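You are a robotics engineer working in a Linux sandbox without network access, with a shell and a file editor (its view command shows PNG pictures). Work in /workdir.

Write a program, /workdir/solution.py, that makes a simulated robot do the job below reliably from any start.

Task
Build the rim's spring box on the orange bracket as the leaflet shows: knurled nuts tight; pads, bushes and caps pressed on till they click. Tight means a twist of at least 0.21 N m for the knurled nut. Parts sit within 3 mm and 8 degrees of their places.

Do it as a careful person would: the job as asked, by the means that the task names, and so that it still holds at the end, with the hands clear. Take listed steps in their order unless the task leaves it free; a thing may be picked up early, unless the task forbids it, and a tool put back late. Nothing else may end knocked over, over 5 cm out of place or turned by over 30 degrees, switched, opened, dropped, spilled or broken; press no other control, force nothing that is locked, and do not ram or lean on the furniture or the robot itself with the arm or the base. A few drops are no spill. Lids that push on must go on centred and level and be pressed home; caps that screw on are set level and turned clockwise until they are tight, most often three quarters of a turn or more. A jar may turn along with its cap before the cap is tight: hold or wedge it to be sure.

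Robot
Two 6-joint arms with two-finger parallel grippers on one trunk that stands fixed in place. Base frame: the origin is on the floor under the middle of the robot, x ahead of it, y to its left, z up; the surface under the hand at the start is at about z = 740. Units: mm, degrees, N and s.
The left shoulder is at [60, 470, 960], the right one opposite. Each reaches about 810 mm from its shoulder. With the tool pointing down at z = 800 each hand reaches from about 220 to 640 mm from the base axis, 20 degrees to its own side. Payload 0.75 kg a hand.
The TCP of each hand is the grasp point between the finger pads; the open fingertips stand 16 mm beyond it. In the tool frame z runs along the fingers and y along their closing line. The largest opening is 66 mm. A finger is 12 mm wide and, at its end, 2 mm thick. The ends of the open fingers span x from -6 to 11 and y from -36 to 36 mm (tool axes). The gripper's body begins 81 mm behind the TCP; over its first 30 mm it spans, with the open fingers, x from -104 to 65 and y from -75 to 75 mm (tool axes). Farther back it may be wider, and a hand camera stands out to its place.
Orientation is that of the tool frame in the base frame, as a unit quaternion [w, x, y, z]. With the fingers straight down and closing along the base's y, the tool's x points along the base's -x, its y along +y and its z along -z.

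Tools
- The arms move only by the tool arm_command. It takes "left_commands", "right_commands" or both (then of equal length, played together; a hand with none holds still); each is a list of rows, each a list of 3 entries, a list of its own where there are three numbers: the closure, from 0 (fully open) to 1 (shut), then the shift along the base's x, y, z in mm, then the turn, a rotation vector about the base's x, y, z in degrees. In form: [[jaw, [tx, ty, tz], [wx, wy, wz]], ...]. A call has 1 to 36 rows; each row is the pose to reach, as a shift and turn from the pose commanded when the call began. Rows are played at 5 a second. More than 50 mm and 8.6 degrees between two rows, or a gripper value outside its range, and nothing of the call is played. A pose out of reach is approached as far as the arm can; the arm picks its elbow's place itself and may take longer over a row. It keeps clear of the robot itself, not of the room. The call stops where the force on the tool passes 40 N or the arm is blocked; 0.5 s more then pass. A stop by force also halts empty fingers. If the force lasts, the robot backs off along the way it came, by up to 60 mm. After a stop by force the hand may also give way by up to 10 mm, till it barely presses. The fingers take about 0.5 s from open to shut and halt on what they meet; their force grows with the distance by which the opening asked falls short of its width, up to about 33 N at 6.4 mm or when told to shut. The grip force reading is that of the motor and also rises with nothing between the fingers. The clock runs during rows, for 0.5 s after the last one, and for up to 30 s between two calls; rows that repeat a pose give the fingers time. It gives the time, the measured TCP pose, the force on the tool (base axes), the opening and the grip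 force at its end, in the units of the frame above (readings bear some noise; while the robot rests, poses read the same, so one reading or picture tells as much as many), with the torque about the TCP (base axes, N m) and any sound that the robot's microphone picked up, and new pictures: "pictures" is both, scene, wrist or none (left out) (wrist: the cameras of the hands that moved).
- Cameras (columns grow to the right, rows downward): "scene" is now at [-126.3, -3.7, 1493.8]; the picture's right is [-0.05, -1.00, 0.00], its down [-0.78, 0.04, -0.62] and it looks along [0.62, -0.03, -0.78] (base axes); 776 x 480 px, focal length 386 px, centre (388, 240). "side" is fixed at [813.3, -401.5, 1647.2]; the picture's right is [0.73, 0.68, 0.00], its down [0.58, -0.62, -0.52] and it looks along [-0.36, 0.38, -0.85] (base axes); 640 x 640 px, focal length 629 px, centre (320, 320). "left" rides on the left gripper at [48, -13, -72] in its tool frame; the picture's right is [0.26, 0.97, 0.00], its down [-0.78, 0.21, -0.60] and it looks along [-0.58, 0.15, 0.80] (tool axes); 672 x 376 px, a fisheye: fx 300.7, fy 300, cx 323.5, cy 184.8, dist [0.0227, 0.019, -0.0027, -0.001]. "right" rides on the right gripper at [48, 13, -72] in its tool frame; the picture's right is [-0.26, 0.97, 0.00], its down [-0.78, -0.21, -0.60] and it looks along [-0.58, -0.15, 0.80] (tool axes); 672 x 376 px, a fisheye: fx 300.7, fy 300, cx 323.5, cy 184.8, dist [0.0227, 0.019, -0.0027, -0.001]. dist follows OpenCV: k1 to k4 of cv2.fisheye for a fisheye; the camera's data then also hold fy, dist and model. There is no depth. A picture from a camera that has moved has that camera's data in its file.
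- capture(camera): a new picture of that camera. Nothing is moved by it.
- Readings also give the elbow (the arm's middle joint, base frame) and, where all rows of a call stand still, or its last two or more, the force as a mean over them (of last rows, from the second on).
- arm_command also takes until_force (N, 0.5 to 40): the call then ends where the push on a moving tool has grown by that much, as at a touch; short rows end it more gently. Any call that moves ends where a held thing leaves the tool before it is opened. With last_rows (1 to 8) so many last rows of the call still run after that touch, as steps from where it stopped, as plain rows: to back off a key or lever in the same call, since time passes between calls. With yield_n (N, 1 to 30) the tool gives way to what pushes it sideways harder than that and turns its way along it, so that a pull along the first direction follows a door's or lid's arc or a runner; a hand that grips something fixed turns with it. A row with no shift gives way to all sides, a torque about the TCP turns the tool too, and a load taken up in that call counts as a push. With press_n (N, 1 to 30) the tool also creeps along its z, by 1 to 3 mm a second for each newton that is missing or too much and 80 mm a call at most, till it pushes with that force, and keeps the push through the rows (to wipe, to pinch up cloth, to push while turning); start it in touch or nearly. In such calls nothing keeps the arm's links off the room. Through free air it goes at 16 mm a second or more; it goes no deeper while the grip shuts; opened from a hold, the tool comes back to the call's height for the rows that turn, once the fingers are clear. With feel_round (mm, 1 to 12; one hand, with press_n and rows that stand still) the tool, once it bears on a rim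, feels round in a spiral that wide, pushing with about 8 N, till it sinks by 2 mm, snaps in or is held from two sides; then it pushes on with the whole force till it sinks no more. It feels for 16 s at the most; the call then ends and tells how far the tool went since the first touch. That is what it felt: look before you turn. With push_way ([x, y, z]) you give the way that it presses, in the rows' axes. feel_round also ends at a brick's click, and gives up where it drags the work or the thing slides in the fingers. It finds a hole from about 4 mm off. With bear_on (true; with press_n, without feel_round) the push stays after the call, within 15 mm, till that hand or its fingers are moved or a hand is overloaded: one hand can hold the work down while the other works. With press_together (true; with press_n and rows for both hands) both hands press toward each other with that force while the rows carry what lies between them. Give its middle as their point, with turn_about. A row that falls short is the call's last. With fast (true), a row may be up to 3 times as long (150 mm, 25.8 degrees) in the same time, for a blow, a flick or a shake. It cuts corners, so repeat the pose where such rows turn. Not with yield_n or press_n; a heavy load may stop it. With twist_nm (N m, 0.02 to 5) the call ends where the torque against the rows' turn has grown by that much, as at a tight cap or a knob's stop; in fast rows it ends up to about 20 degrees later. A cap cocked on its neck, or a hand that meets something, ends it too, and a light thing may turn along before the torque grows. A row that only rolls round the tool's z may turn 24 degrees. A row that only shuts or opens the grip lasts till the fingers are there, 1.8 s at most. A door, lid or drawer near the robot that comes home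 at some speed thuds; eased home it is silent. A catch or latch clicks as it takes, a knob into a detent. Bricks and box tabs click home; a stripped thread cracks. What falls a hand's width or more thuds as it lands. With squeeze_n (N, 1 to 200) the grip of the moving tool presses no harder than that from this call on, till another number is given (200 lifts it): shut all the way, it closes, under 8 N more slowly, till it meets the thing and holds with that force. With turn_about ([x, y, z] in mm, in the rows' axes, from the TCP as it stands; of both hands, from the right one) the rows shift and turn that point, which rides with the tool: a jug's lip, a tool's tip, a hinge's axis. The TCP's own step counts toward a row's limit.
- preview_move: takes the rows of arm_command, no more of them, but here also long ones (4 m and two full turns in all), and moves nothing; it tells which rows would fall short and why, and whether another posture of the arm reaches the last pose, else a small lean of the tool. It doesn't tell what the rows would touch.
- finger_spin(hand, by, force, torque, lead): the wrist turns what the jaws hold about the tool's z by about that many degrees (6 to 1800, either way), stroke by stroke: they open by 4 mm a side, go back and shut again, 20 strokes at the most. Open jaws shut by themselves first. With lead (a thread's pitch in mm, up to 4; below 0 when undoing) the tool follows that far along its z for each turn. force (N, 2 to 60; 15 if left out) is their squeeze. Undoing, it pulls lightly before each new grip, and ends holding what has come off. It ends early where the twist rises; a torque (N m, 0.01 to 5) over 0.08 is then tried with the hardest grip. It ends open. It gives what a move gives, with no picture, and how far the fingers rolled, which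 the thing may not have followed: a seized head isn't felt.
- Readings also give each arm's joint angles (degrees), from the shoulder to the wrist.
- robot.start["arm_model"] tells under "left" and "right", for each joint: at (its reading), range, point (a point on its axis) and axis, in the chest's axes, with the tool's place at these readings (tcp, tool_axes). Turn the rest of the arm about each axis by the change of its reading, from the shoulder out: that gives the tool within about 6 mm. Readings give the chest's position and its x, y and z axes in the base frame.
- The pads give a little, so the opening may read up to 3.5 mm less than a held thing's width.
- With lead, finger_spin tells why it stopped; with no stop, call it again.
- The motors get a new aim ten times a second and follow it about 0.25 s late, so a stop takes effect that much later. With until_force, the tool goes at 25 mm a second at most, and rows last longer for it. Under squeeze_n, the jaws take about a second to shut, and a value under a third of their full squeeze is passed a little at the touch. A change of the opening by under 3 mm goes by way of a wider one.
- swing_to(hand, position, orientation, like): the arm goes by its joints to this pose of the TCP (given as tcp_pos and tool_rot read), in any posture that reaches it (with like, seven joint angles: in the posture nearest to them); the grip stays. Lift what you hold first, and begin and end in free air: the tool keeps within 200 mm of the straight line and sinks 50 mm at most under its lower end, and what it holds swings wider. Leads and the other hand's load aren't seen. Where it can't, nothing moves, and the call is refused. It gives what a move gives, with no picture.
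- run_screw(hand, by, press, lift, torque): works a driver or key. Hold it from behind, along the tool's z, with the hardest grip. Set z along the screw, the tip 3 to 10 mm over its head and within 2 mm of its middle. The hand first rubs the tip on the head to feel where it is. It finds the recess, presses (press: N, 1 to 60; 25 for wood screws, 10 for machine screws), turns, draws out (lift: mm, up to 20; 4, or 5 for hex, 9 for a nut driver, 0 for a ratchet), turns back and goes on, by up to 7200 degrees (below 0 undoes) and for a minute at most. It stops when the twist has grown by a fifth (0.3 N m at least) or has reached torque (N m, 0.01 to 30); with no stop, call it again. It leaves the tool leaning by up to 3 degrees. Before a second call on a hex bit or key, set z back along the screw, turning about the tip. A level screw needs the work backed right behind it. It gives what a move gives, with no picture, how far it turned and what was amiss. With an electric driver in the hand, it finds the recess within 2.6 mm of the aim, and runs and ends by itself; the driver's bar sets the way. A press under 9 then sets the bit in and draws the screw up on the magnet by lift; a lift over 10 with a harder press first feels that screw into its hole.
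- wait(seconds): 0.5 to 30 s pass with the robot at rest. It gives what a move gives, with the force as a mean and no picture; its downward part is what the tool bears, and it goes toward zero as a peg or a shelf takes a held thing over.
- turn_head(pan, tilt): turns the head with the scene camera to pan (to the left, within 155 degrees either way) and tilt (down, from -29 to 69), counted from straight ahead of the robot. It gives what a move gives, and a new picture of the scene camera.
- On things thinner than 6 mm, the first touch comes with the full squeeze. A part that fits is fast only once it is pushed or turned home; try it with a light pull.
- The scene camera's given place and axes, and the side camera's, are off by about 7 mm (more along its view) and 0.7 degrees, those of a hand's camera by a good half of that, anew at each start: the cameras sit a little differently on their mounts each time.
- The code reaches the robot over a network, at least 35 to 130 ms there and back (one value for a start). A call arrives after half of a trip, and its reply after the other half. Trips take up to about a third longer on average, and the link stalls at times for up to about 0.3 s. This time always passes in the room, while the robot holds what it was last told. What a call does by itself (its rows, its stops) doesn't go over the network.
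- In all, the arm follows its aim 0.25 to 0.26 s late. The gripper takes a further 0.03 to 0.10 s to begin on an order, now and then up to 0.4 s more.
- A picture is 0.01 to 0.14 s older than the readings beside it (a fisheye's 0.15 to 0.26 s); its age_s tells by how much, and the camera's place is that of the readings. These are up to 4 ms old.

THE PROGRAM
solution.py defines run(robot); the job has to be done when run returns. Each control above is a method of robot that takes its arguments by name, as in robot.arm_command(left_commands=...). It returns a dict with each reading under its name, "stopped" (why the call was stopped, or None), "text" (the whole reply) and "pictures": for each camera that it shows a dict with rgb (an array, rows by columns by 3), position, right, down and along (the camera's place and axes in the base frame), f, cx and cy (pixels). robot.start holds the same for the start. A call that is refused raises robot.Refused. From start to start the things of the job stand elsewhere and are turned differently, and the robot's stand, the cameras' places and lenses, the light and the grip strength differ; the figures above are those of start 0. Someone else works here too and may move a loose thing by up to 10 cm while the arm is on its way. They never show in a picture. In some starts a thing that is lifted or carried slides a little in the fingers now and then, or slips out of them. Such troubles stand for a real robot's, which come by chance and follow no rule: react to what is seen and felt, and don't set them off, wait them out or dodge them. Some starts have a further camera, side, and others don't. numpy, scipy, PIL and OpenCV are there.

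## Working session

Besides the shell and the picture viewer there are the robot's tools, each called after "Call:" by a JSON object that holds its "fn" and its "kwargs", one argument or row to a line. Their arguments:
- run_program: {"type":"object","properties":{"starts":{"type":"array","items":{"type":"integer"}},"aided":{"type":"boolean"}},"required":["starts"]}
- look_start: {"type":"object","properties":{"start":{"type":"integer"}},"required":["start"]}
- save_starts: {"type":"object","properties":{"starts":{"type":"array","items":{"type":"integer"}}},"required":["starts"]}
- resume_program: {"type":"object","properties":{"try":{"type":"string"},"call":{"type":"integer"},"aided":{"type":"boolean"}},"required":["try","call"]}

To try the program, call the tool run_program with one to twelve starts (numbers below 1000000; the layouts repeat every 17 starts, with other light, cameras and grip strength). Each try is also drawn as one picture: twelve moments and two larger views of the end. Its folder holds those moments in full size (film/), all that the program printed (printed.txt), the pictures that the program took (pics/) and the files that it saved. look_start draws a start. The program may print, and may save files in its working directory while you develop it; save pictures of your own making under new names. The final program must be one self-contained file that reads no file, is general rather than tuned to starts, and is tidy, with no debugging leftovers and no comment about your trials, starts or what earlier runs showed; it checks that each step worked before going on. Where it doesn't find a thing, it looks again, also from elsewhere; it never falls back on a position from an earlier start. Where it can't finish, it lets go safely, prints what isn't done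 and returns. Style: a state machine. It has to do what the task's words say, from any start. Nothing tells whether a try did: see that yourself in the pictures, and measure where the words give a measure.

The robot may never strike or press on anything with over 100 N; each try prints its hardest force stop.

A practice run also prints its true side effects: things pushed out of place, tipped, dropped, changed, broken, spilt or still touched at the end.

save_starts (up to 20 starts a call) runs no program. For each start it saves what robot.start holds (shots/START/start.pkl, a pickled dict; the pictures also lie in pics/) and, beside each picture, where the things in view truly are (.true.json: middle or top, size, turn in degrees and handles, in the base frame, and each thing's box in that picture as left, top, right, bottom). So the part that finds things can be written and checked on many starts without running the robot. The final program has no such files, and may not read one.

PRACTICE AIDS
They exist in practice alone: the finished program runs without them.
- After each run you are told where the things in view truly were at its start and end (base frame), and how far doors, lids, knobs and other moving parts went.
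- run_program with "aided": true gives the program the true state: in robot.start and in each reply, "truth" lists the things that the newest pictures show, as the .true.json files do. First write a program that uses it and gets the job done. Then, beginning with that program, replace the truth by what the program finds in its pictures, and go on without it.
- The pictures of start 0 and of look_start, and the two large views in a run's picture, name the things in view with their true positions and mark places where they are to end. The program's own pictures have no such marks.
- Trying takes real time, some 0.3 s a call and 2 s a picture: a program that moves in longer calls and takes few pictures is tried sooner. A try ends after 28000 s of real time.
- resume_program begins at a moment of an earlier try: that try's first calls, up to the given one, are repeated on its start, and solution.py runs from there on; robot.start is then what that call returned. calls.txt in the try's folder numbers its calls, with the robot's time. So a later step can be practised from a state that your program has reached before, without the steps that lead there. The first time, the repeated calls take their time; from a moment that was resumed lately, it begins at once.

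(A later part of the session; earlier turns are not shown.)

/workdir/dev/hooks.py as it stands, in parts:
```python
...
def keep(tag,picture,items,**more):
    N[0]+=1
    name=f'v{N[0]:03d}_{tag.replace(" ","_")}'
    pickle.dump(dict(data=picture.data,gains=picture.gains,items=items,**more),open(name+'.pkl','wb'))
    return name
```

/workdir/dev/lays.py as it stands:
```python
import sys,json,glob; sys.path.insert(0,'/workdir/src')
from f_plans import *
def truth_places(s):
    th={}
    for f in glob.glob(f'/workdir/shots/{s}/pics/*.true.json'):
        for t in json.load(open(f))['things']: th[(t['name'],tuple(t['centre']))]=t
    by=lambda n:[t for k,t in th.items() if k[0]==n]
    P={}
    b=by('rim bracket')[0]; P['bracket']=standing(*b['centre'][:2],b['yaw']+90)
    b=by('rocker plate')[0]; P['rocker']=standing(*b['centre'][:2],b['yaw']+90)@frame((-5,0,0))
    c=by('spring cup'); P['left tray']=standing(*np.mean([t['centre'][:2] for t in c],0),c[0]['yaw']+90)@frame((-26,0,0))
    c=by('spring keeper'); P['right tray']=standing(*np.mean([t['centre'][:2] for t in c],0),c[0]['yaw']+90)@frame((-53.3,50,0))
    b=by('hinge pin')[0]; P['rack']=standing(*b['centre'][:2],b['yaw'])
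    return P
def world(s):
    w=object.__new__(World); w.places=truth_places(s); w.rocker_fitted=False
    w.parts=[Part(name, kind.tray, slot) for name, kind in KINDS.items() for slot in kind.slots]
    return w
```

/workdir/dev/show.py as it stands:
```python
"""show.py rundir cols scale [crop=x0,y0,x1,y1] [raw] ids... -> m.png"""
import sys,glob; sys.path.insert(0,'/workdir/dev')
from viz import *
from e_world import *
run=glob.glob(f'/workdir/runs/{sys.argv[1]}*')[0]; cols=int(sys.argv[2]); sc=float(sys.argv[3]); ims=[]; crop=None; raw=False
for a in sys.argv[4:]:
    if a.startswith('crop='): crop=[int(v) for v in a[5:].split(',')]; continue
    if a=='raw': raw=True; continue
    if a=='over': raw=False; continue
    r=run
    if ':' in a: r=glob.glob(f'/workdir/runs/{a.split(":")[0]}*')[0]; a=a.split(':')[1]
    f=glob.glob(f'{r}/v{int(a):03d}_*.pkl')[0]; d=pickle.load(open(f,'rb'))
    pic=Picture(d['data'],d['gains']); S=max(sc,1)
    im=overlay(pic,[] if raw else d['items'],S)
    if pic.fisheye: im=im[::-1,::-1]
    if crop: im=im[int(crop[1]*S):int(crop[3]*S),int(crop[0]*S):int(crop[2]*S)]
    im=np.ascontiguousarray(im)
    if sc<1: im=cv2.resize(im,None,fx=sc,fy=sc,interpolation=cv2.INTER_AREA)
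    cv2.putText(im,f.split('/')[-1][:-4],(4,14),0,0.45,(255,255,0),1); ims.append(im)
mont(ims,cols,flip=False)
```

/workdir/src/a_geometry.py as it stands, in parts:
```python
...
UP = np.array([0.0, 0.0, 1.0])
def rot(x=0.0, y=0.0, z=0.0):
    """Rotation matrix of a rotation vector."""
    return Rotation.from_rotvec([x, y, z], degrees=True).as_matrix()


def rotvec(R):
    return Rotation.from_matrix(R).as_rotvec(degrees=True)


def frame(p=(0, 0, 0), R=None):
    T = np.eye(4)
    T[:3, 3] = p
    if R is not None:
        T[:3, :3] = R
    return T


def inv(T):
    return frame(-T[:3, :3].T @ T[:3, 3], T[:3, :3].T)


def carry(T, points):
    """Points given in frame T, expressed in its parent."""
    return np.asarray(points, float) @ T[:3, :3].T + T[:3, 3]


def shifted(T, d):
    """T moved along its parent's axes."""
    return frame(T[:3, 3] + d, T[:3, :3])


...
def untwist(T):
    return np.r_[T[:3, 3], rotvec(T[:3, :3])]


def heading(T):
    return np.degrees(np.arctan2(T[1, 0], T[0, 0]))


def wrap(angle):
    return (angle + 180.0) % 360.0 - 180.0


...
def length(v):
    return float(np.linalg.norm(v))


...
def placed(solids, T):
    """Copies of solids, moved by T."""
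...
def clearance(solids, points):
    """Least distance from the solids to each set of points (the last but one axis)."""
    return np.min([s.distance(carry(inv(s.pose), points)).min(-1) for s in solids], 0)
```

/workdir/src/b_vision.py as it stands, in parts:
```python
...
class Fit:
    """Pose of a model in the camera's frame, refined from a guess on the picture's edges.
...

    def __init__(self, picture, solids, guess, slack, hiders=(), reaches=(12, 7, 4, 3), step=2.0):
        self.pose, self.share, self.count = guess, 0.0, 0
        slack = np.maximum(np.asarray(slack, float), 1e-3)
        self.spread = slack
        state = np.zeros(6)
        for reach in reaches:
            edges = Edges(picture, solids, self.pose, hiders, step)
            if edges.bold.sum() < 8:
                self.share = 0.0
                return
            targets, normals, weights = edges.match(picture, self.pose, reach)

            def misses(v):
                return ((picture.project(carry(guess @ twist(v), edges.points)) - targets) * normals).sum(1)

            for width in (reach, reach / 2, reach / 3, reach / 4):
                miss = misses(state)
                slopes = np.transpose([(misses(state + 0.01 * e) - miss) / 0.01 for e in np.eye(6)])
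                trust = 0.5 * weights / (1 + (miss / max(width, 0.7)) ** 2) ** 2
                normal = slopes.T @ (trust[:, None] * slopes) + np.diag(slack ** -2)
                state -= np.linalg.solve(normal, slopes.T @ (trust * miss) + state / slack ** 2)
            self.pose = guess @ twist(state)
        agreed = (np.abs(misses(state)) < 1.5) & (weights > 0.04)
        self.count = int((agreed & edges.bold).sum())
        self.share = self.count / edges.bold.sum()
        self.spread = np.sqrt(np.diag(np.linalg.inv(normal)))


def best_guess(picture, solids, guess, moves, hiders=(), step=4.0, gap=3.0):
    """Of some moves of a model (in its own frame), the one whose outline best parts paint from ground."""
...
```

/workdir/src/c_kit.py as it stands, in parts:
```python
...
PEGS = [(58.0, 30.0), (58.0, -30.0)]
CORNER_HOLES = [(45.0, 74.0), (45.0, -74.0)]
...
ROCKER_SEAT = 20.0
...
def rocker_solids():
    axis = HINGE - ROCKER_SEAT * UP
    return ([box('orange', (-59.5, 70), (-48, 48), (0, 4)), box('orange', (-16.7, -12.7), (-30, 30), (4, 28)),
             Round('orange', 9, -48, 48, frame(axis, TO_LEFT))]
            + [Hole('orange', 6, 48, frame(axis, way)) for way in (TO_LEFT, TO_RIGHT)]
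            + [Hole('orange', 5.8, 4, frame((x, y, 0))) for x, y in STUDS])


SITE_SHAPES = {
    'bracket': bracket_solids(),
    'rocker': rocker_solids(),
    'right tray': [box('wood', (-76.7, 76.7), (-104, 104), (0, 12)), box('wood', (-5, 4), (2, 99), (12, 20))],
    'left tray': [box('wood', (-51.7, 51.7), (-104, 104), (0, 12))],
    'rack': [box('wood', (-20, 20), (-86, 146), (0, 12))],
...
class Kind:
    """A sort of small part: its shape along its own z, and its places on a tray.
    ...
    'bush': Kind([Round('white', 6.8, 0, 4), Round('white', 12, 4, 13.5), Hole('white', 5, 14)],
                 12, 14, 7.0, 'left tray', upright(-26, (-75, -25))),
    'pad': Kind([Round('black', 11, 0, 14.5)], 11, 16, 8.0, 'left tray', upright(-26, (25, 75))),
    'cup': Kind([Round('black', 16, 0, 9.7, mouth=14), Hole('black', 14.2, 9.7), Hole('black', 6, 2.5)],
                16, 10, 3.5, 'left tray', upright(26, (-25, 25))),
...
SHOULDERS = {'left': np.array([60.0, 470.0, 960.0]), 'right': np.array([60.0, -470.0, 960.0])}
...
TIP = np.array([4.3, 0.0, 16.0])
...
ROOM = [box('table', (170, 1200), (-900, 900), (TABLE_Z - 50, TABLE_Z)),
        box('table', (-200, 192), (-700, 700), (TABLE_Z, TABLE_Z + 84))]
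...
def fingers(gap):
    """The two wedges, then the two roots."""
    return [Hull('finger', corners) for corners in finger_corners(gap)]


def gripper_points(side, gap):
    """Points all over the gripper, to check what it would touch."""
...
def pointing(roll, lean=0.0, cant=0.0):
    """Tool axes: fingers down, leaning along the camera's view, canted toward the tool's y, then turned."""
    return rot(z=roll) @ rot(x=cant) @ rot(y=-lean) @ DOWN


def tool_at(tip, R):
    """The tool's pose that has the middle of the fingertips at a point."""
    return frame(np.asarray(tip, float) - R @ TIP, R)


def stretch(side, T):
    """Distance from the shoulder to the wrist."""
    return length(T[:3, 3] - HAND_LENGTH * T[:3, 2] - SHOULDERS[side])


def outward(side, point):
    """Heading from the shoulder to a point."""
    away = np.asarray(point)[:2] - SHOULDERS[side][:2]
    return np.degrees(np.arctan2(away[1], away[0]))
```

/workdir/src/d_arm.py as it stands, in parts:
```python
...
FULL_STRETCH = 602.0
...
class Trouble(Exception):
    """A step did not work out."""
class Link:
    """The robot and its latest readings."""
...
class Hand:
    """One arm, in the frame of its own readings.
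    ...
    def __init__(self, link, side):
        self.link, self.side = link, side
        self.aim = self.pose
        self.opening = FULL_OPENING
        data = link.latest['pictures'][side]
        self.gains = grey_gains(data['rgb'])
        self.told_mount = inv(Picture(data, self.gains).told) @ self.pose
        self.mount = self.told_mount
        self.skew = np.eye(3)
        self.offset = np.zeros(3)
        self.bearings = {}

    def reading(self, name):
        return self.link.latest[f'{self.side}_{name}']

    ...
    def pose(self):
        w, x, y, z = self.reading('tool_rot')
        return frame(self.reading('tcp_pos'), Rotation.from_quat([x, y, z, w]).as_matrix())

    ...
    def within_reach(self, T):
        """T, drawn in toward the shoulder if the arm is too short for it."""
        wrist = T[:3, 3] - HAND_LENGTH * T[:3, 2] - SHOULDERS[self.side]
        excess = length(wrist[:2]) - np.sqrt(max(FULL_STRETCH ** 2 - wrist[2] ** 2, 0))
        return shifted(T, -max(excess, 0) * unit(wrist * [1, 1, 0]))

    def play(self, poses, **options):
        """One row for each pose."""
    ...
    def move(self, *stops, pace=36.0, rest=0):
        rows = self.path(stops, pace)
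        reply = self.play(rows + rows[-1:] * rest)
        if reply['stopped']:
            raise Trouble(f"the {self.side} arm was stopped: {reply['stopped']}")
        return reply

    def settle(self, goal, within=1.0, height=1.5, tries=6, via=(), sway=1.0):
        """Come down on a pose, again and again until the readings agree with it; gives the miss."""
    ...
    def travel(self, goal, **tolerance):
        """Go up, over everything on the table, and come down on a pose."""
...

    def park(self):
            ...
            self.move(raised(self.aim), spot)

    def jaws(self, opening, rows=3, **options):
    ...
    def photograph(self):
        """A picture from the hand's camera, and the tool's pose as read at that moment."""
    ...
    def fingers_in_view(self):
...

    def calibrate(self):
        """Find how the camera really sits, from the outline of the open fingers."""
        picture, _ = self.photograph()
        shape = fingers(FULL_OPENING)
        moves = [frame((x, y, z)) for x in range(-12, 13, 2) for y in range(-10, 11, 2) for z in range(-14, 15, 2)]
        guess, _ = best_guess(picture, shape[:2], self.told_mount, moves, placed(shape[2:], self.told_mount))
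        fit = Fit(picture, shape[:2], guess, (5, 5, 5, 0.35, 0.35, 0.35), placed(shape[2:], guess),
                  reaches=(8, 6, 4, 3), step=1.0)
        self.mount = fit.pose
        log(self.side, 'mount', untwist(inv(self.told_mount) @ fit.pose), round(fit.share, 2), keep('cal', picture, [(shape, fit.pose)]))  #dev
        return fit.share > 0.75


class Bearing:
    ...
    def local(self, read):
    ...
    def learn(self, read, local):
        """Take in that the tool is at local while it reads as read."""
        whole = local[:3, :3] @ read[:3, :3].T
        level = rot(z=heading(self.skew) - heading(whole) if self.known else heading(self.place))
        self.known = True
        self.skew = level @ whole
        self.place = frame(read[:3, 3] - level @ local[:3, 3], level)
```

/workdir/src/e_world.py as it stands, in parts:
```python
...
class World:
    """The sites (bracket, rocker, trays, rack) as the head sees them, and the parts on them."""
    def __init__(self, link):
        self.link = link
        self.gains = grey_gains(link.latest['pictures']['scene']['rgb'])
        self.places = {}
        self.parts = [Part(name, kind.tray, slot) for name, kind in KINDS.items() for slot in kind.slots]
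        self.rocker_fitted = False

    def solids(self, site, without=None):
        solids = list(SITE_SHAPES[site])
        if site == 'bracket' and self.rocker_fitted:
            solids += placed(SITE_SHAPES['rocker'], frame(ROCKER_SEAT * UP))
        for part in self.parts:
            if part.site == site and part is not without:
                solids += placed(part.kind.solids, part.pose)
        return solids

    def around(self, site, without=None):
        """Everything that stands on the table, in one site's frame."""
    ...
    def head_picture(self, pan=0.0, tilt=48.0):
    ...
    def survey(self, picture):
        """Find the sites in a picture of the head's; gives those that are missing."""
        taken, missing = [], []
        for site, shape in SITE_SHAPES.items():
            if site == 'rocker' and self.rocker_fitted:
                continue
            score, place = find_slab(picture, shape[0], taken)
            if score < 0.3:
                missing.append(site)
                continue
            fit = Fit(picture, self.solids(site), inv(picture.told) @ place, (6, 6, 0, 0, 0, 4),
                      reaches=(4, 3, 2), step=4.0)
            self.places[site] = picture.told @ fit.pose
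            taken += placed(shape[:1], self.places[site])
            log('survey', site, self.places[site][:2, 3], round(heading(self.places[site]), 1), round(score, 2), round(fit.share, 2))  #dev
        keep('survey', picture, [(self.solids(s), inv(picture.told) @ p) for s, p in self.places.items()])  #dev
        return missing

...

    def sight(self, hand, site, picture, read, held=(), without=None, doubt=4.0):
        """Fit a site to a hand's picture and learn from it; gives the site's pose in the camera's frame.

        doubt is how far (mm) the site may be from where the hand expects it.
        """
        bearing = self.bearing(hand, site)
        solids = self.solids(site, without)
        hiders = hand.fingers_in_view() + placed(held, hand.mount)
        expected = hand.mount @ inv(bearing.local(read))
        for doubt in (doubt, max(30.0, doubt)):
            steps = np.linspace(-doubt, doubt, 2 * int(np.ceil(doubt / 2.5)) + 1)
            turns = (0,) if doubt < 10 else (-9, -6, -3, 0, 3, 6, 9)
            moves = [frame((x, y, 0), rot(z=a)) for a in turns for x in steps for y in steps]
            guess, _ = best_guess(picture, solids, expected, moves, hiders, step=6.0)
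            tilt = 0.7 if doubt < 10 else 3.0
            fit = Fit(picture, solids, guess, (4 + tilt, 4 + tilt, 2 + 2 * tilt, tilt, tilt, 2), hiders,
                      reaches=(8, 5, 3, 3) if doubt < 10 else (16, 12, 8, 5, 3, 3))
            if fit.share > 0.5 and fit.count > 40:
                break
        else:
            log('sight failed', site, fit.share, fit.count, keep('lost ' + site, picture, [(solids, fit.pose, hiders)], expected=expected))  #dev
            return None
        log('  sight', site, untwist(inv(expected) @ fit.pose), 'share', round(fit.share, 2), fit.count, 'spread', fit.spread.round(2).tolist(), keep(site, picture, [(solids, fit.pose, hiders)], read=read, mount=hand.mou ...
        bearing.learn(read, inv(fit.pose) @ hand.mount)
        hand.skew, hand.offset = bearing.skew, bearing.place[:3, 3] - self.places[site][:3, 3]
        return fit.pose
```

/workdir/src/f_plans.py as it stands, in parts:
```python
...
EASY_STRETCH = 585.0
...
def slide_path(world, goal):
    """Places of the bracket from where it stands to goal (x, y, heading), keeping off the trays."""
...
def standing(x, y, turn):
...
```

View /workdir/m.png

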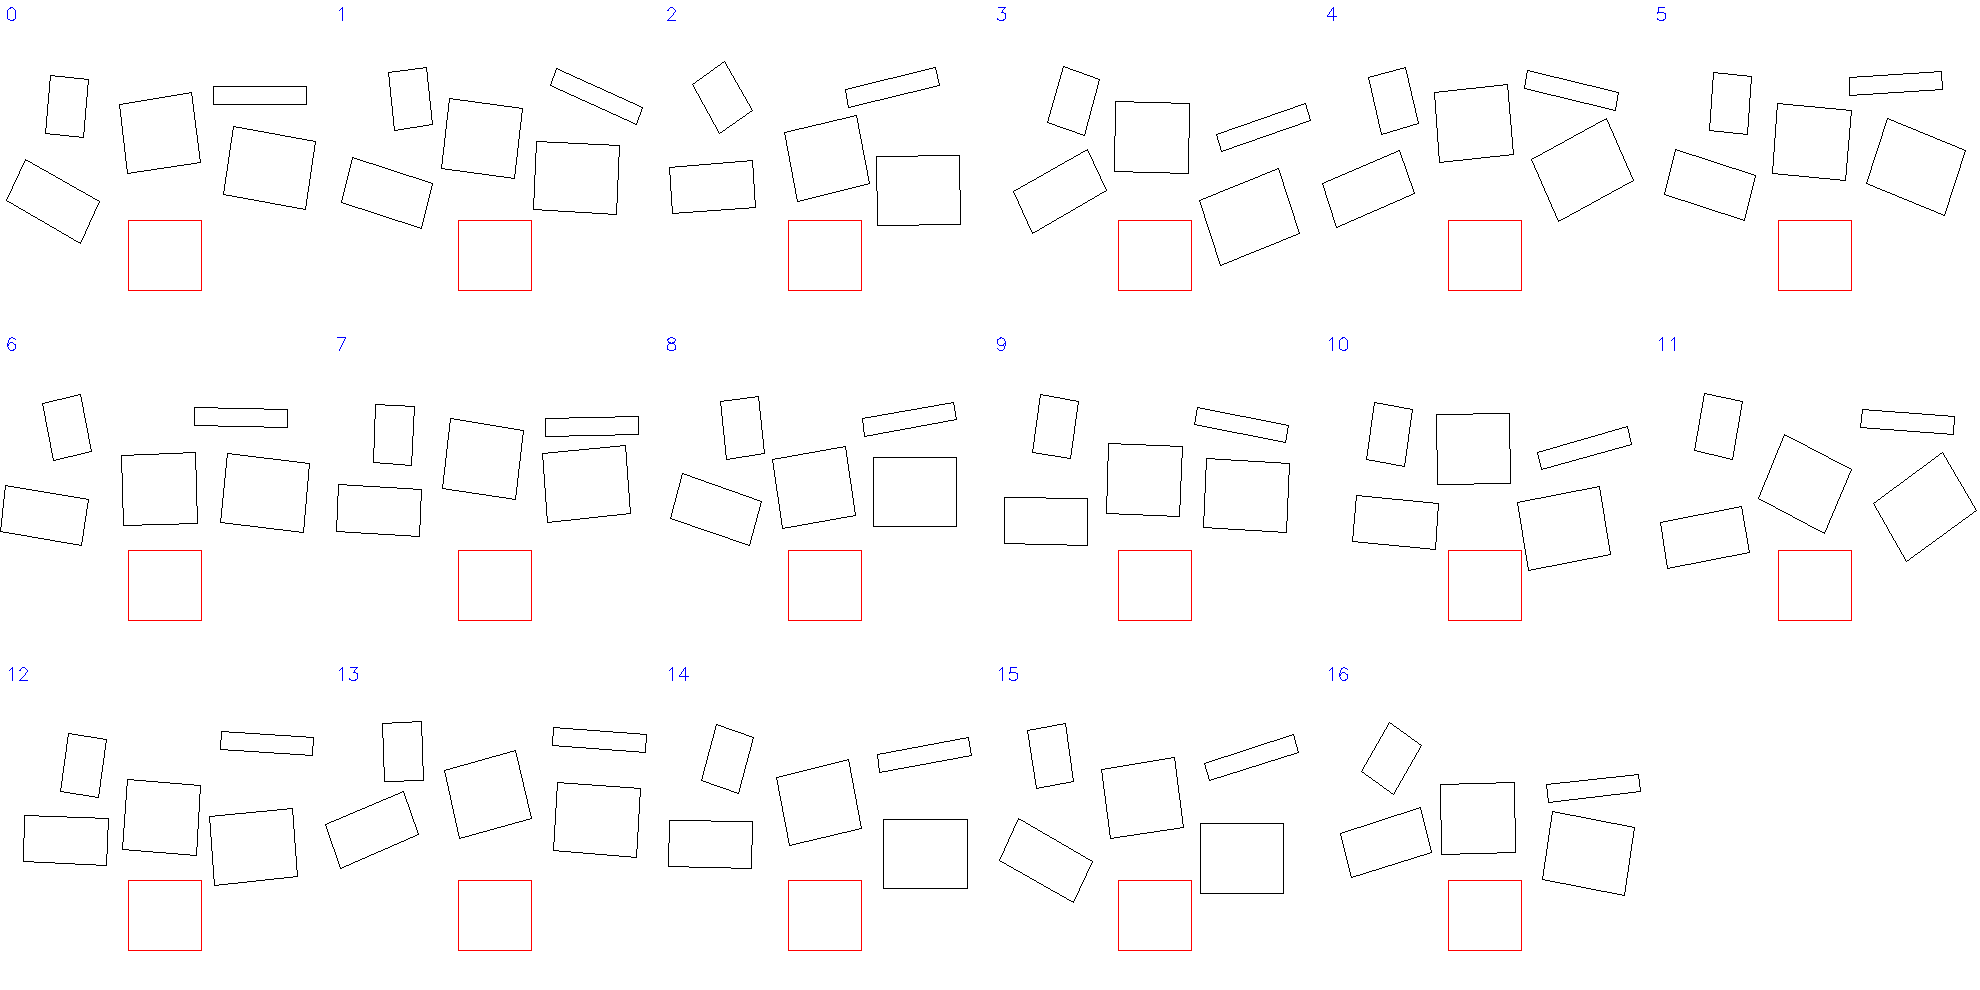

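```bash
cd /workdir; python3 - <<'EOF'
p='/workdir/src/c_kit.py'; s=open(p).read()
s=s.replace("    'rocker': rocker_solids(),\n","    'rocker': [],\n")
s=s.replace("""    'cup': Kind(""","""    'rocker': Kind(rocker_solids(), 2, 28, 10.0, 'rocker', [frame()]),
    'cup': Kind(""")
open(p,'w').write(s)
p='/workdir/src/d_arm.py'; s=open(p).read()
s=s.replace("""        level = rot(z=heading(self.skew) - heading(whole) if self.known else heading(self.place))
        self.known = True
""","""        turn = heading(self.skew) - heading(whole)
        trusted = not self.known and abs(wrap(turn - heading(self.place))) < 6
        level = rot(z=heading(self.place) if trusted else turn)
        self.known = True
""")
s=s.replace("""        self.bearings = {}
""","""        self.bearings = {}
        self.load = None
""")
s=s.replace("""    def calibrate(self):""","""    def in_view(self):
        \"\"\"The fingers and what they hold, in the camera's frame.\"\"\"
        held = placed(self.load.kind.solids, self.mount @ self.load.pose) if self.load else []
        return self.fingers_in_view() + held

    def calibrate(self):""")
open(p,'w').write(s)
p='/workdir/src/e_world.py'; s=open(p).read()
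s=s.replace("        self.rocker_fitted = False\n","")
s=s.replace("""        if site == 'bracket' and self.rocker_fitted:
            solids += placed(SITE_SHAPES['rocker'], frame(ROCKER_SEAT * UP))
""","")
s=s.replace("""        for site, shape in SITE_SHAPES.items():
            if site == 'rocker' and self.rocker_fitted:
                continue
""","""        for site in SITE_SHAPES:
            shape = self.solids(site)
            if not shape:
                continue
""")
s=s.replace("Fit(picture, self.solids(site), inv(picture.told) @ place","Fit(picture, shape, inv(picture.told) @ place")
s=s.replace("for s, p in self.places.items()])  #dev","for s, p in self.places.items() if self.solids(s)])  #dev")
s=s.replace("held=(), without=None, doubt=4.0","doubt=4.0").replace("solids = self.solids(site, without)\n        hiders = hand.fingers_in_view() + placed(held, hand.mount)","solids = self.solids(site)\n        hiders = hand.in_view()")
s=s.replace("        hand.skew, hand.offset = bearing.skew, bearing.place[:3, 3] - self.places[site][:3, 3]\n","        hand.skew = bearing.skew\n")
s+='''

def find_part(picture, part, guess, hiders, doubt, slack):
    """Fit one part to a picture; doubt is how far to search along its x, y and z."""
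    spans = [np.linspace(-d, d, 2 * int(np.ceil(d / 1.5)) + 1) for d in doubt]
    moves = [frame((x, y, z)) for x in spans[0] for y in spans[1] for z in spans[2]]
    start, _ = best_guess(picture, part.kind.solids, guess, moves, hiders, step=1.5, gap=2.5)
    fit = Fit(picture, part.kind.solids, guess, slack, hiders, reaches=(6, 4, 3, 3), step=1.0, start=start)
    log('  part', part.name, untwist(inv(guess) @ fit.pose), 'share', round(fit.share, 2), fit.count, keep(part.name, picture, [(part.kind.solids, fit.pose, hiders)], guess=guess))  #dev
    return fit
'''
open(p,'w').write(s)
p='/workdir/src/b_vision.py'; s=open(p).read()
s=s.replace("reaches=(12, 7, 4, 3), step=2.0):\n        self.pose, self.share, self.count = guess, 0.0, 0","reaches=(12, 7, 4, 3), step=2.0, start=None):\n        self.pose, self.share, self.count = guess if start is None else start, 0.0, 0")
s=s.replace("        state = np.zeros(6)\n","        state = untwist(inv(guess) @ self.pose)\n")
open(p,'w').write(s)
p='/workdir/dev/lays.py'; s=open(p).read()
open(p,'w').write(s)
EOF
cat >> src/f_plans.py <<'EOF'


def strain(hand, read):
    """Cost of a pose for the arm: infinite out of reach, low in the middle of its range."""
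    reach = stretch(hand.side, read)
    roll = abs(wrap(heading(read @ frame(R=rot(z=90))) + 180 - 180 - outward(hand.side, read[:3, 3])))
    if reach > FULL_STRETCH - 6 or roll > 125:
        return np.inf
    return max(reach - 565, 0) * 0.5 + roll * 0.03


def crowding(world, site, part, hand, tools, opening):
    """Cost of each of some tool poses for how near the gripper comes to other things."""
    body = gripper_points(hand.side, opening)
    body = body[body[:, 2] < TIP[2] - 3]
    room = clearance(world.around(site, part), np.array([carry(tool, body) for tool in tools]))
    return np.where(room > 1.5, np.maximum(8 - room, 0) * 3, np.inf)


def best_approach(world, hand, site, part, seat, hold, rise):
    """For a round part at seat, held as hold (the tool in its frame): the cost and the best turn of it."""
    bearing = world.bearing(hand, site)
    seats = [seat @ frame(R=rot(z=roll)) for roll in range(-180, 180, 10)]
    costs = np.array([strain(hand, bearing.read(shifted(s @ hold, rise * UP))) for s in seats])
    costs += crowding(world, site, part, hand, [s @ hold for s in seats], 2 * part.kind.radius + 10)
    return costs.min(), seats[np.argmin(costs)]


def choose_hold(world, hand, part, seat, rise):
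    """How to hold an upright part so that the arm reaches both where it lies and its seat."""
    options = []
    for lean in range(0, 46, 5):
        hold = tool_at((0, 0, part.kind.grip), pointing(0, lean))
        here, turned = best_approach(world, hand, part.site, part, part.pose, hold, 30)
        there, _ = best_approach(world, hand, 'bracket', part, seat, hold, rise + 30)
        options.append((here + there + 0.6 * lean, lean, hold, turned))
        if min(option[0] for option in options) < 0.6 * (lean + 5) + 2:
            break
    cost, lean, hold, turned = min(options, key=lambda option: option[0])
    log('hold', part.name, lean, 'roll', round(heading(turned)), [round(o[0]) if o[0] < 1e3 else None for o in options])  #dev
    if not np.isfinite(cost):
        raise Trouble(f'the {hand.side} hand cannot get at the {part.name}')
    return hold, turned
EOF
python3 - <<'EOF'
p='/workdir/src/f_plans.py'; s=open(p).read()
s=s.replace("abs(wrap(heading(read @ frame(R=rot(z=90))) + 180 - 180 - outward(hand.side, read[:3, 3])))","abs(wrap(np.degrees(np.arctan2(-read[0, 1], read[1, 1])) - outward(hand.side, read[:3, 3])))")
open(p,'w').write(s)
EOF
cat > src/g_job.py <<'EOF'
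from f_plans import *  #dev

WORK_SPOT = (315.0, 0.0, 0.0)


class Job:
    def __init__(self, robot):
        self.link = Link(robot)
        self.hands = {side: Hand(self.link, side) for side in SHOULDERS}
        self.world = World(self.link)

    def look(self, hand, site, doubt=4.0):
        picture, read = hand.photograph()
        seen = self.world.sight(hand, site, picture, read, doubt=doubt)
        if seen is None:
            raise Trouble(f'the {site} is not where it was')
        return picture, seen

    def survey(self):
        for hand in self.hands.values():
            hand.park()
        return self.world.survey(self.world.head_picture())

    def drag(self, goal):
        world = self.world
        place = world.places['bracket']
        options = []
        for side, way in (('left', 1), ('right', -1)):
            for lean in range(0, 50, 3):
                grip = tool_at((-50, 52 * way, 27), pointing(0, lean))
                if stretch(side, place @ grip) < EASY_STRETCH:
                    options.append((lean, side, grip))
                    break
        lean, side, grip = min(options, key=lambda option: option[0])
        hand = self.hands[side]
        log('drag', side, lean)  #dev
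        hand.bearings.pop('bracket', None)
        bearing = world.bearing(hand, 'bracket')
        hand.opening = 36
        hand.travel(bearing.read(shifted(grip, (-20, 0, 85))), within=10, height=10)
        self.look(hand, 'bracket', 30)
        hand.settle(bearing.read(shifted(grip, (0, 0, 35))), within=5, height=5)
        self.look(hand, 'bracket')
        hand.settle(bearing.read(grip), within=2.5, height=2.5)
        hand.jaws(0)
        log('gap', hand.gap)  #dev
        self.look(hand, 'bracket')
        hand.offset = bearing.place[:3, 3] - place[:3, 3]
        body = gripper_points(side, 36)
        path = [p for p in slide_path(world, goal) if clearance(ROOM[1:], carry(p @ grip, body)) > 14]
        held = inv(bearing.place) @ hand.aim
        lead = np.array([-12.0, 0.0, 0.0])
        for want in path:
            tool = shifted(want, hand.offset) @ held
            hand.move(frame(tool[:3, 3] + [*lead[:2], 0], rot(z=lead[2]) @ tool[:3, :3]), pace=8)
            bearing.place = hand.pose @ inv(held)
            bearing.place = frame(bearing.place[:3, 3], rot(z=heading(bearing.place)))
            self.look(hand, 'bracket', 8)
            lag = np.r_[(tool - bearing.place @ held)[:2, 3], wrap(heading(want) - heading(bearing.place))]
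            lead = np.clip(lead + 0.6 * lag, (-35, -20, -10), (35, 20, 10))
            log('lag', want[:2, 3], lag, 'lead', lead)  #dev
        hand.move(hand.pose, pace=8)
        hand.jaws(36)
        hand.park()

    def pick(self, hand, part, seat, rise):
        world, site, kind = self.world, part.site, part.kind
        bearing = world.bearing(hand, site)
        hand.opening = 2 * kind.radius + 20
        if not bearing.known:
            over = tool_at(part.pose[:3, 3] + 90 * UP, pointing(outward(hand.side, carry(bearing.place, part.pose[:3, 3])) - heading(bearing.place), 10))
            hand.travel(hand.within_reach(bearing.read(over)), within=15, height=15)
            self.look(hand, site, 30)
        hold, part.pose = choose_hold(world, hand, part, seat, rise)
        hand.travel(bearing.read(shifted(part.pose @ hold, (kind.height + 14) * UP)), within=5, height=5)
        picture, seen = self.look(hand, site, 8)
        hiders = hand.in_view() + placed(world.solids(site, part), seen)
        fit = find_part(picture, part, seen @ part.pose, hiders, (6, 6, 0), (4, 4, 0.2, 0, 0, 0))
        if fit.share < 0.4:
            raise Trouble(f'the {part.name} is not where it was')
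        part.pose = inv(seen) @ fit.pose
        hand.settle(bearing.read(part.pose @ hold), within=1.5, height=1.2)
        hand.jaws(0, rows=5, squeeze_n=20)
        log('gap', hand.gap, hand.reading('gripper_force'))  #dev
        if abs(hand.gap + 1 - 2 * kind.radius) > 3:
            raise Trouble(f'the {part.name} was missed')
        lying = part.pose
        part.site, hand.load = hand.side, part
        part.pose = inv(bearing.local(hand.pose)) @ lying
        part.pose[1, 3] = 0
        picture, seen = self.look(hand, site)
        part.pose = inv(hand.mount) @ seen @ lying
        part.pose[1, 3] = 0
        self.weigh_up(hand, picture, 0.3)

    def weigh_up(self, hand, picture, slip):
        """Measure how the part sits in the fingers."""
        part = hand.load
        fit = find_part(picture, part, hand.mount @ part.pose, hand.fingers_in_view(), (3, 0, 0),
                        (2, 0.2, slip, 0.3, slip, 0))
        if fit.share < 0.35:
            raise Trouble(f'the {part.name} is not in the fingers')
        part.pose = inv(hand.mount) @ fit.pose

    def line_up(self, hand, seat, rise, within=0.6):
        """Bring the held part to just over the place where it starts on its way to the seat."""
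        world, part = self.world, hand.load
        bearing = world.bearing(hand, 'bracket')
        _, seat = best_approach(world, hand, 'bracket', part, seat, inv(part.pose), rise + 30)
        log('place roll', heading(seat))  #dev
        hand.travel(bearing.read(shifted(seat, (rise + 30) * UP) @ inv(part.pose)), within=6, height=6)
        picture, seen = self.look(hand, 'bracket', 8 if bearing.known else 30)
        self.weigh_up(hand, picture, 0.5)
        for attempt in range(5):
            hand.settle(bearing.read(shifted(seat, (rise + 4) * UP) @ inv(part.pose)), within=within, height=1.5)
            picture, seen = self.look(hand, 'bracket')
            self.weigh_up(hand, picture, 0.3)
            at = inv(seen) @ hand.mount @ part.pose
            log('line up', at[:3, 3] - seat[:3, 3], rotvec(at[:3, :3] @ seat[:3, :3].T))  #dev
            if length((at - seat)[:2, 3]) < within * (1 + 0.2 * attempt):
                break
        return seat

    def held_at(self, hand):
        """Pose of the held part on the bracket, by the readings."""
        return self.world.bearing(hand, 'bracket').local(hand.pose) @ hand.load.pose
EOF
cat > solution.py <<'EOF'
import sys; sys.path.insert(0,'/workdir/src')
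from g_job import *
def run(robot):
    j=Job(robot); w=j.world
    for h in j.hands.values(): h.park()
    for h in j.hands.values(): h.calibrate()
    j.survey()
    for k in range(3):
        if abs(w.places['bracket'][0,3]-WORK_SPOT[0])<10: break
        j.drag(WORK_SPOT)
        j.survey()
    h=j.hands['left']; h.bearings.pop('bracket',None)
    todo=[('bush',CORNER_HOLES[0],0,4),('bush',CORNER_HOLES[1],0,4),('pad',PEGS[0],4,8),('pad',PEGS[1],4,8)]
    for name,xy,z,rise in todo:
        part=[p for p in w.parts if p.name==name and p.site=='left tray'][0]
        seat=frame((*xy,z))
        j.pick(h,part,seat,rise)
        seat=j.line_up(h,seat,rise)
        start=h.aim
        for d in (4,8,12,16):
            r=h.play([shifted(start,-(d-2)*UP),shifted(start,-d*UP)])
            log('down',d,j.held_at(h)[:3,3]-seat[:3,3],h.reading('force'),'click' in r['text'])
        for n in (10,20,30):
            r=h.play([h.aim]*5,press_n=n)
            log('press',n,j.held_at(h)[:3,3]-seat[:3,3],h.reading('force'),r['stopped'],r['text'][:0]+' | '.join(l for l in r['text'].split('\n') if not l.startswith(('left_','right_','chest','head','time'))))
            h.aim=h.pose
            if 'click' in r['text']: break
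        pic,seen=j.look(h,'bracket'); j.weigh_up(h,pic,2)
        log('at',untwist(inv(seat)@inv(seen)@h.mount@part.pose))
        h.jaws(2*part.kind.radius+12)
        part.site,part.pose,h.load='bracket',seat,None
        h.move(shifted(h.aim,45*UP),rest=2)
        pic,seen=j.look(h,'bracket')
        find_part(pic,part,seen@seat,h.in_view()+placed(w.solids('bracket',part),seen),(3,3,3),(2,2,2,2,2,0))
    h.park()
EOF
cat > dev/t_hold.py <<'EOF'
from lays import *
import f_plans, time
f_plans.log=lambda *a:print(*a)
class H:
    def __init__(s,side): s.side=side; s.bearings={}; s.offset=np.zeros(3); s.skew=np.eye(3)
w=world(0); w.places['bracket']=standing(315,0,0); h=H('left')
for name,xy,z,rise in [('bush',CORNER_HOLES[0],0,4),('bush',CORNER_HOLES[1],0,4),('pad',PEGS[0],4,8),('pad',PEGS[1],4,8)]:
    part=[p for p in w.parts if p.name==name and p.site=='left tray'][0]
    t=time.time(); hold,_=choose_hold(w,h,part,frame((*xy,z)),rise)
    c,seat=best_approach(w,h,'bracket',part,frame((*xy,z)),hold,rise+30); print(heading(seat),time.time()-t)
    part.site,part.pose='bracket',seat
EOF
cd dev; python3 t_hold.py
```

```text
hold bush 5 roll -10 [14, 7]
-160.0 1.1200387477874756
hold bush 10 roll 0 [None, None, 33, None, None, None, None, None, None, None]
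-50.00000000000001 5.066753149032593
hold pad 10 roll 0 [13, 15, 10]
-150.0 1.5355751514434814
hold pad 0 roll 10 [34, 37, 43, None, None, None, 47, 46, 38, 41]
-50.00000000000001 4.743932723999023
```

```bash
cd /workdir
python3 - <<'EOF'
p='/workdir/src/f_plans.py'; s=open(p).read()
s=s.replace("""    room = clearance(world.around(site, part), np.array([carry(tool, body) for tool in tools]))
""","""    near = [solid for solid in world.around(site, part) if clearance([solid], tools[0][None, :3, 3]) < 170]
    room = clearance(near, np.array([carry(tool, body) for tool in tools]))
""")
s=s.replace("""    costs += crowding(world, site, part, hand, [s @ hold for s in seats], 2 * part.kind.radius + 10)
""","""    reached = np.flatnonzero(np.isfinite(costs))
    if len(reached):
        costs[reached] += crowding(world, site, part, hand, [seats[k] @ hold for k in reached],
                                   2 * part.kind.radius + 10)
""")
open(p,'w').write(s)
p='/workdir/src/c_kit.py'; s=open(p).read()
s=s.replace("12, 14, 7.0, 'left tray'","12, 14, 8.0, 'left tray'").replace("11, 16, 8.0, 'left tray'","11, 16, 9.0, 'left tray'")
open(p,'w').write(s)
p='/workdir/src/g_job.py'; s=open(p).read()
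s=s.replace("WORK_SPOT = (315.0, 0.0, 0.0)","LEFT_SPOT = (295.0, 42.0, 0.0)\nWORK_SPOT = (310.0, -5.0, 0.0)")
open(p,'w').write(s)
p='/workdir/solution.py'; s=open(p).read()
s=s.replace("WORK_SPOT","LEFT_SPOT"); open(p,'w').write(s)
EOF
cd dev; sed -i 's/standing(315,0,0)/standing(295,42,0)/' t_hold.py; python3 t_hold.py
```

```text
hold bush 5 roll -10 [14, 7]
-160.0 0.3294677734375
hold bush 5 roll 0 [8, 3]
-50.00000000000001 0.27045249938964844
hold pad 10 roll 0 [13, 14, 9]
-150.0 0.3518846035003662
hold pad 10 roll 10 [16, 14, 10]
-180.0 0.42282986640930176
```

Call:
{"fn": "run_program", "kwargs": {
  "starts": [0]
}}

```text
start 0: the program crashed; ended at 93 s after 75 calls; force stops 0; side effects: sb bush1 is still touched; picture: runs/010_start0/film.png
truly, at the start (base frame, mm): rim bracket middle [587.0, 13.0, 794.0], turned -82.0 degrees; rocker plate middle [647.0, 245.0, 754.0], turned -95.0 degrees; hinge pin middle [671.0, -267.0, 770.0], turned 0.0 degrees; spring cup middle [471.0, 290.0, 757.0], turned -117.0 degrees; coil spring middle [574.0, -196.0, 774.0], turned -99.0 degrees; spring keeper middle [559.0, -295.0, 758.0], turned -99.0 degrees; keeper washer middle [521.0, -188.0, 761.0], turned -99.0 degrees; spring cup middle [448.0, 245.0, 757.0], turned -117.0 degrees; coil spring middle [566.0, -245.0, 774.0], turned -29.0 degrees; spring keeper middle [551.0, -344.0, 758.0], turned -99.0 degrees; keeper washer middle [514.0, -238.0, 761.0], turned -99.0 degrees; pin cap middle [670.0, -147.0, 770.0], turned 0.0 degrees; bump pad middle [447.0, 358.0, 760.0], turned -117.0 degrees; mounting bush middle [402.0, 269.0, 759.0], turned -117.0 degrees; knurled nut middle [507.0, -287.0, 758.0], turned -99.0 degrees; thread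 cap middle [463.0, -230.0, 759.0], turned -99.0 degrees
truly, at the end (base frame, mm): rim bracket middle [289.0, 30.0, 794.0], turned -89.0 degrees; rocker plate middle [647.0, 245.0, 754.0], turned -95.0 degrees; hinge pin middle [671.0, -267.0, 770.0], turned 0.0 degrees; spring cup middle [471.0, 290.0, 757.0], turned -117.0 degrees; coil spring middle [574.0, -196.0, 774.0], turned -99.0 degrees; spring keeper middle [559.0, -295.0, 758.0], turned -99.0 degrees; keeper washer middle [521.0, -188.0, 761.0], turned -99.0 degrees; spring cup middle [448.0, 245.0, 757.0], turned -117.0 degrees; coil spring middle [566.0, -245.0, 774.0], turned -29.0 degrees; spring keeper middle [551.0, -344.0, 758.0], turned -99.0 degrees; keeper washer middle [514.0, -238.0, 761.0], turned -99.0 degrees; pin cap middle [670.0, -147.0, 770.0], turned 0.0 degrees; bump pad middle [447.0, 358.0, 760.0], turned -117.0 degrees; mounting bush middle [402.0, 269.0, 759.0], turned -117.0 degrees; knurled nut middle [507.0, -287.0, 758.0], turned -99.0 degrees; thread cap middle [463.0, -230.0, 759.0], turned -99.0 degrees
Traceback (most recent call last):
  File "solution.py", line 17, in run
    j.pick(h,part,seat,rise)
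    ~~~~~~^^^^^^^^^^^^^^^^^^
  File "/workdir/src/g_job.py", line 95, in pick
    self.weigh_up(hand, picture, 0.3)
    ~~~~~~~~~~~~~^^^^^^^^^^^^^^^^^^^^
  File "/workdir/src/g_job.py", line 103, in weigh_up
    raise Trouble(f'the {part.name} is not in the fingers')
d_arm.Trouble: the bush is not in the fingers
```

```bash
cd /workdir; grep -E "lag|survey bracket|drag" runs/010_start0/log.txt | cut -c1-120; tail -12 runs/010_start0/log.txt | cut -c1-200
```

```text
[   6.3 #6] survey bracket [600.9  21.6] 8.0 0.87 0.63
[   6.3 #6] drag left 21
[  22.9 #15] lag [585.6  22.6] [-0.2 -5.9 -0.8] lead [-12.1  -3.5  -0.5]
[  24.2 #17] lag [570.3  23.6] [-5.6 -7.4 -1.2] lead [-15.4  -8.   -1.2]
[  25.6 #19] lag [555.   24.6] [-4.7 -6.9 -1.4] lead [-18.3 -12.1  -2.1]
[  27.1 #21] lag [539.7  25.7] [-5.2 -5.9 -1.4] lead [-21.4 -15.6  -2.9]
[  28.7 #23] lag [524.4  26.7] [-3.7 -2.7 -1.4] lead [-23.6 -17.3  -3.7]
[  30.2 #25] lag [509.1  27.7] [ 2.6  3.8 -0.9] lead [-22.  -15.   -4.3]
[  31.5 #27] lag [493.8  28.7] [ 3.4  3.9 -0.5] lead [-20.  -12.6  -4.5]
[  32.9 #29] lag [478.5  29.7] [1.8 3.3 0.4] lead [-18.9 -10.6  -4.3]
[  34.2 #31] lag [463.2  30.8] [-0.2  1.2  0.3] lead [-19.1  -9.9  -4.1]
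[  35.5 #33] lag [447.9  31.8] [2.7 1.  0.2] lead [-17.5  -9.3  -3.9]
[  36.8 #35] lag [432.7  32.8] [1.2 1.3 0.2] lead [-16.8  -8.6  -3.8]
[  38.1 #37] lag [417.4  33.8] [-0.8  1.2 -0. ] lead [-17.3  -7.9  -3.8]
[  39.4 #39] lag [402.1  34.9] [0.5 1.5 0.2] lead [-16.9  -7.   -3.7]
[  40.7 #41] lag [386.8  35.9] [-1.  -0.3 -0.2] lead [-17.5  -7.1  -3.8]
[  42.0 #43] lag [371.5  36.9] [ 1.2  1.1 -0.2] lead [-16.8  -6.4  -3.9]
[  43.4 #45] lag [356.2  37.9] [-1.  -0.7 -0.3] lead [-17.5  -6.8  -4. ]
[  50.4 #50] survey bracket [351.9  34.6] 0.2 0.93 0.66
[  50.4 #50] drag left 0
[  66.7 #59] lag [333.   37.1] [-3.  -2.4 -2.8] lead [-13.8  -1.4  -1.7]
[  68.2 #61] lag [314.   39.5] [-3.7 -2.4 -2.4] lead [-16.   -2.9  -3.1]
[  69.7 #63] lag [295.  42.] [-1.8 -0.8 -1.2] lead [-17.   -3.4  -3.8]
[  77.0 #68] survey bracket [303.7  36.9] 0.5 0.9 0.64
[  77.0 #68] survey left tray [448.3 290.9] -25.8 0.69 0.93
[  77.0 #68] survey rack [ 690.3 -262.6] 0.5 0.83 0.92
[  82.5 #69]    settle [ 2.2 -3.3  3.6] [-0.7  0.2 -0.2]
[  82.5 #70]   sight left tray [-3.9 -2.3 -4.1 -1.  -0.5 -1.5] share 0.95 586 spread [0.21, 0.19, 0.35, 0.18, 0.24, 0.12] v031_left_tray
[  82.5 #70] hold bush 5 roll -10 [14, 7]
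[  87.9 #71]    settle [-3.3  1.9 -2.5] [ 0.2  0.4 -0. ]
[  87.9 #72]   sight left tray [-1.2  0.5  0.5  0.3  0.3  0.4] share 0.93 450 spread [0.13, 0.11, 0.16, 0.12, 0.2, 0.09] v032_left_tray
[  87.9 #72]   part bush [ 0.2  0.4 -0.   0.   0.   0. ] share 0.77 72 v033_bush
[  90.3 #73]    settle [-1.2  0.7 -0.9] [ 0.1  0.  -0. ]
[  92.9 #74] gap 22.5 19.3
[  92.9 #75]   sight left tray [0.6 0.8 1.  0.3 0.  0.2] share 0.9 278 spread [0.13, 0.17, 0.16, 0.14, 0.23, 0.11] v034_left_tray
[  92.9 #75]   part bush [ 0.2 -0.   0.   0.   0.  -0. ] share 0.25 20 v035_bush
```

```bash
cd /workdir; python3 dev/show.py 010 2 3 crop=230,110,470,330 33 35 raw 33 35
```

```text
(no output)
```

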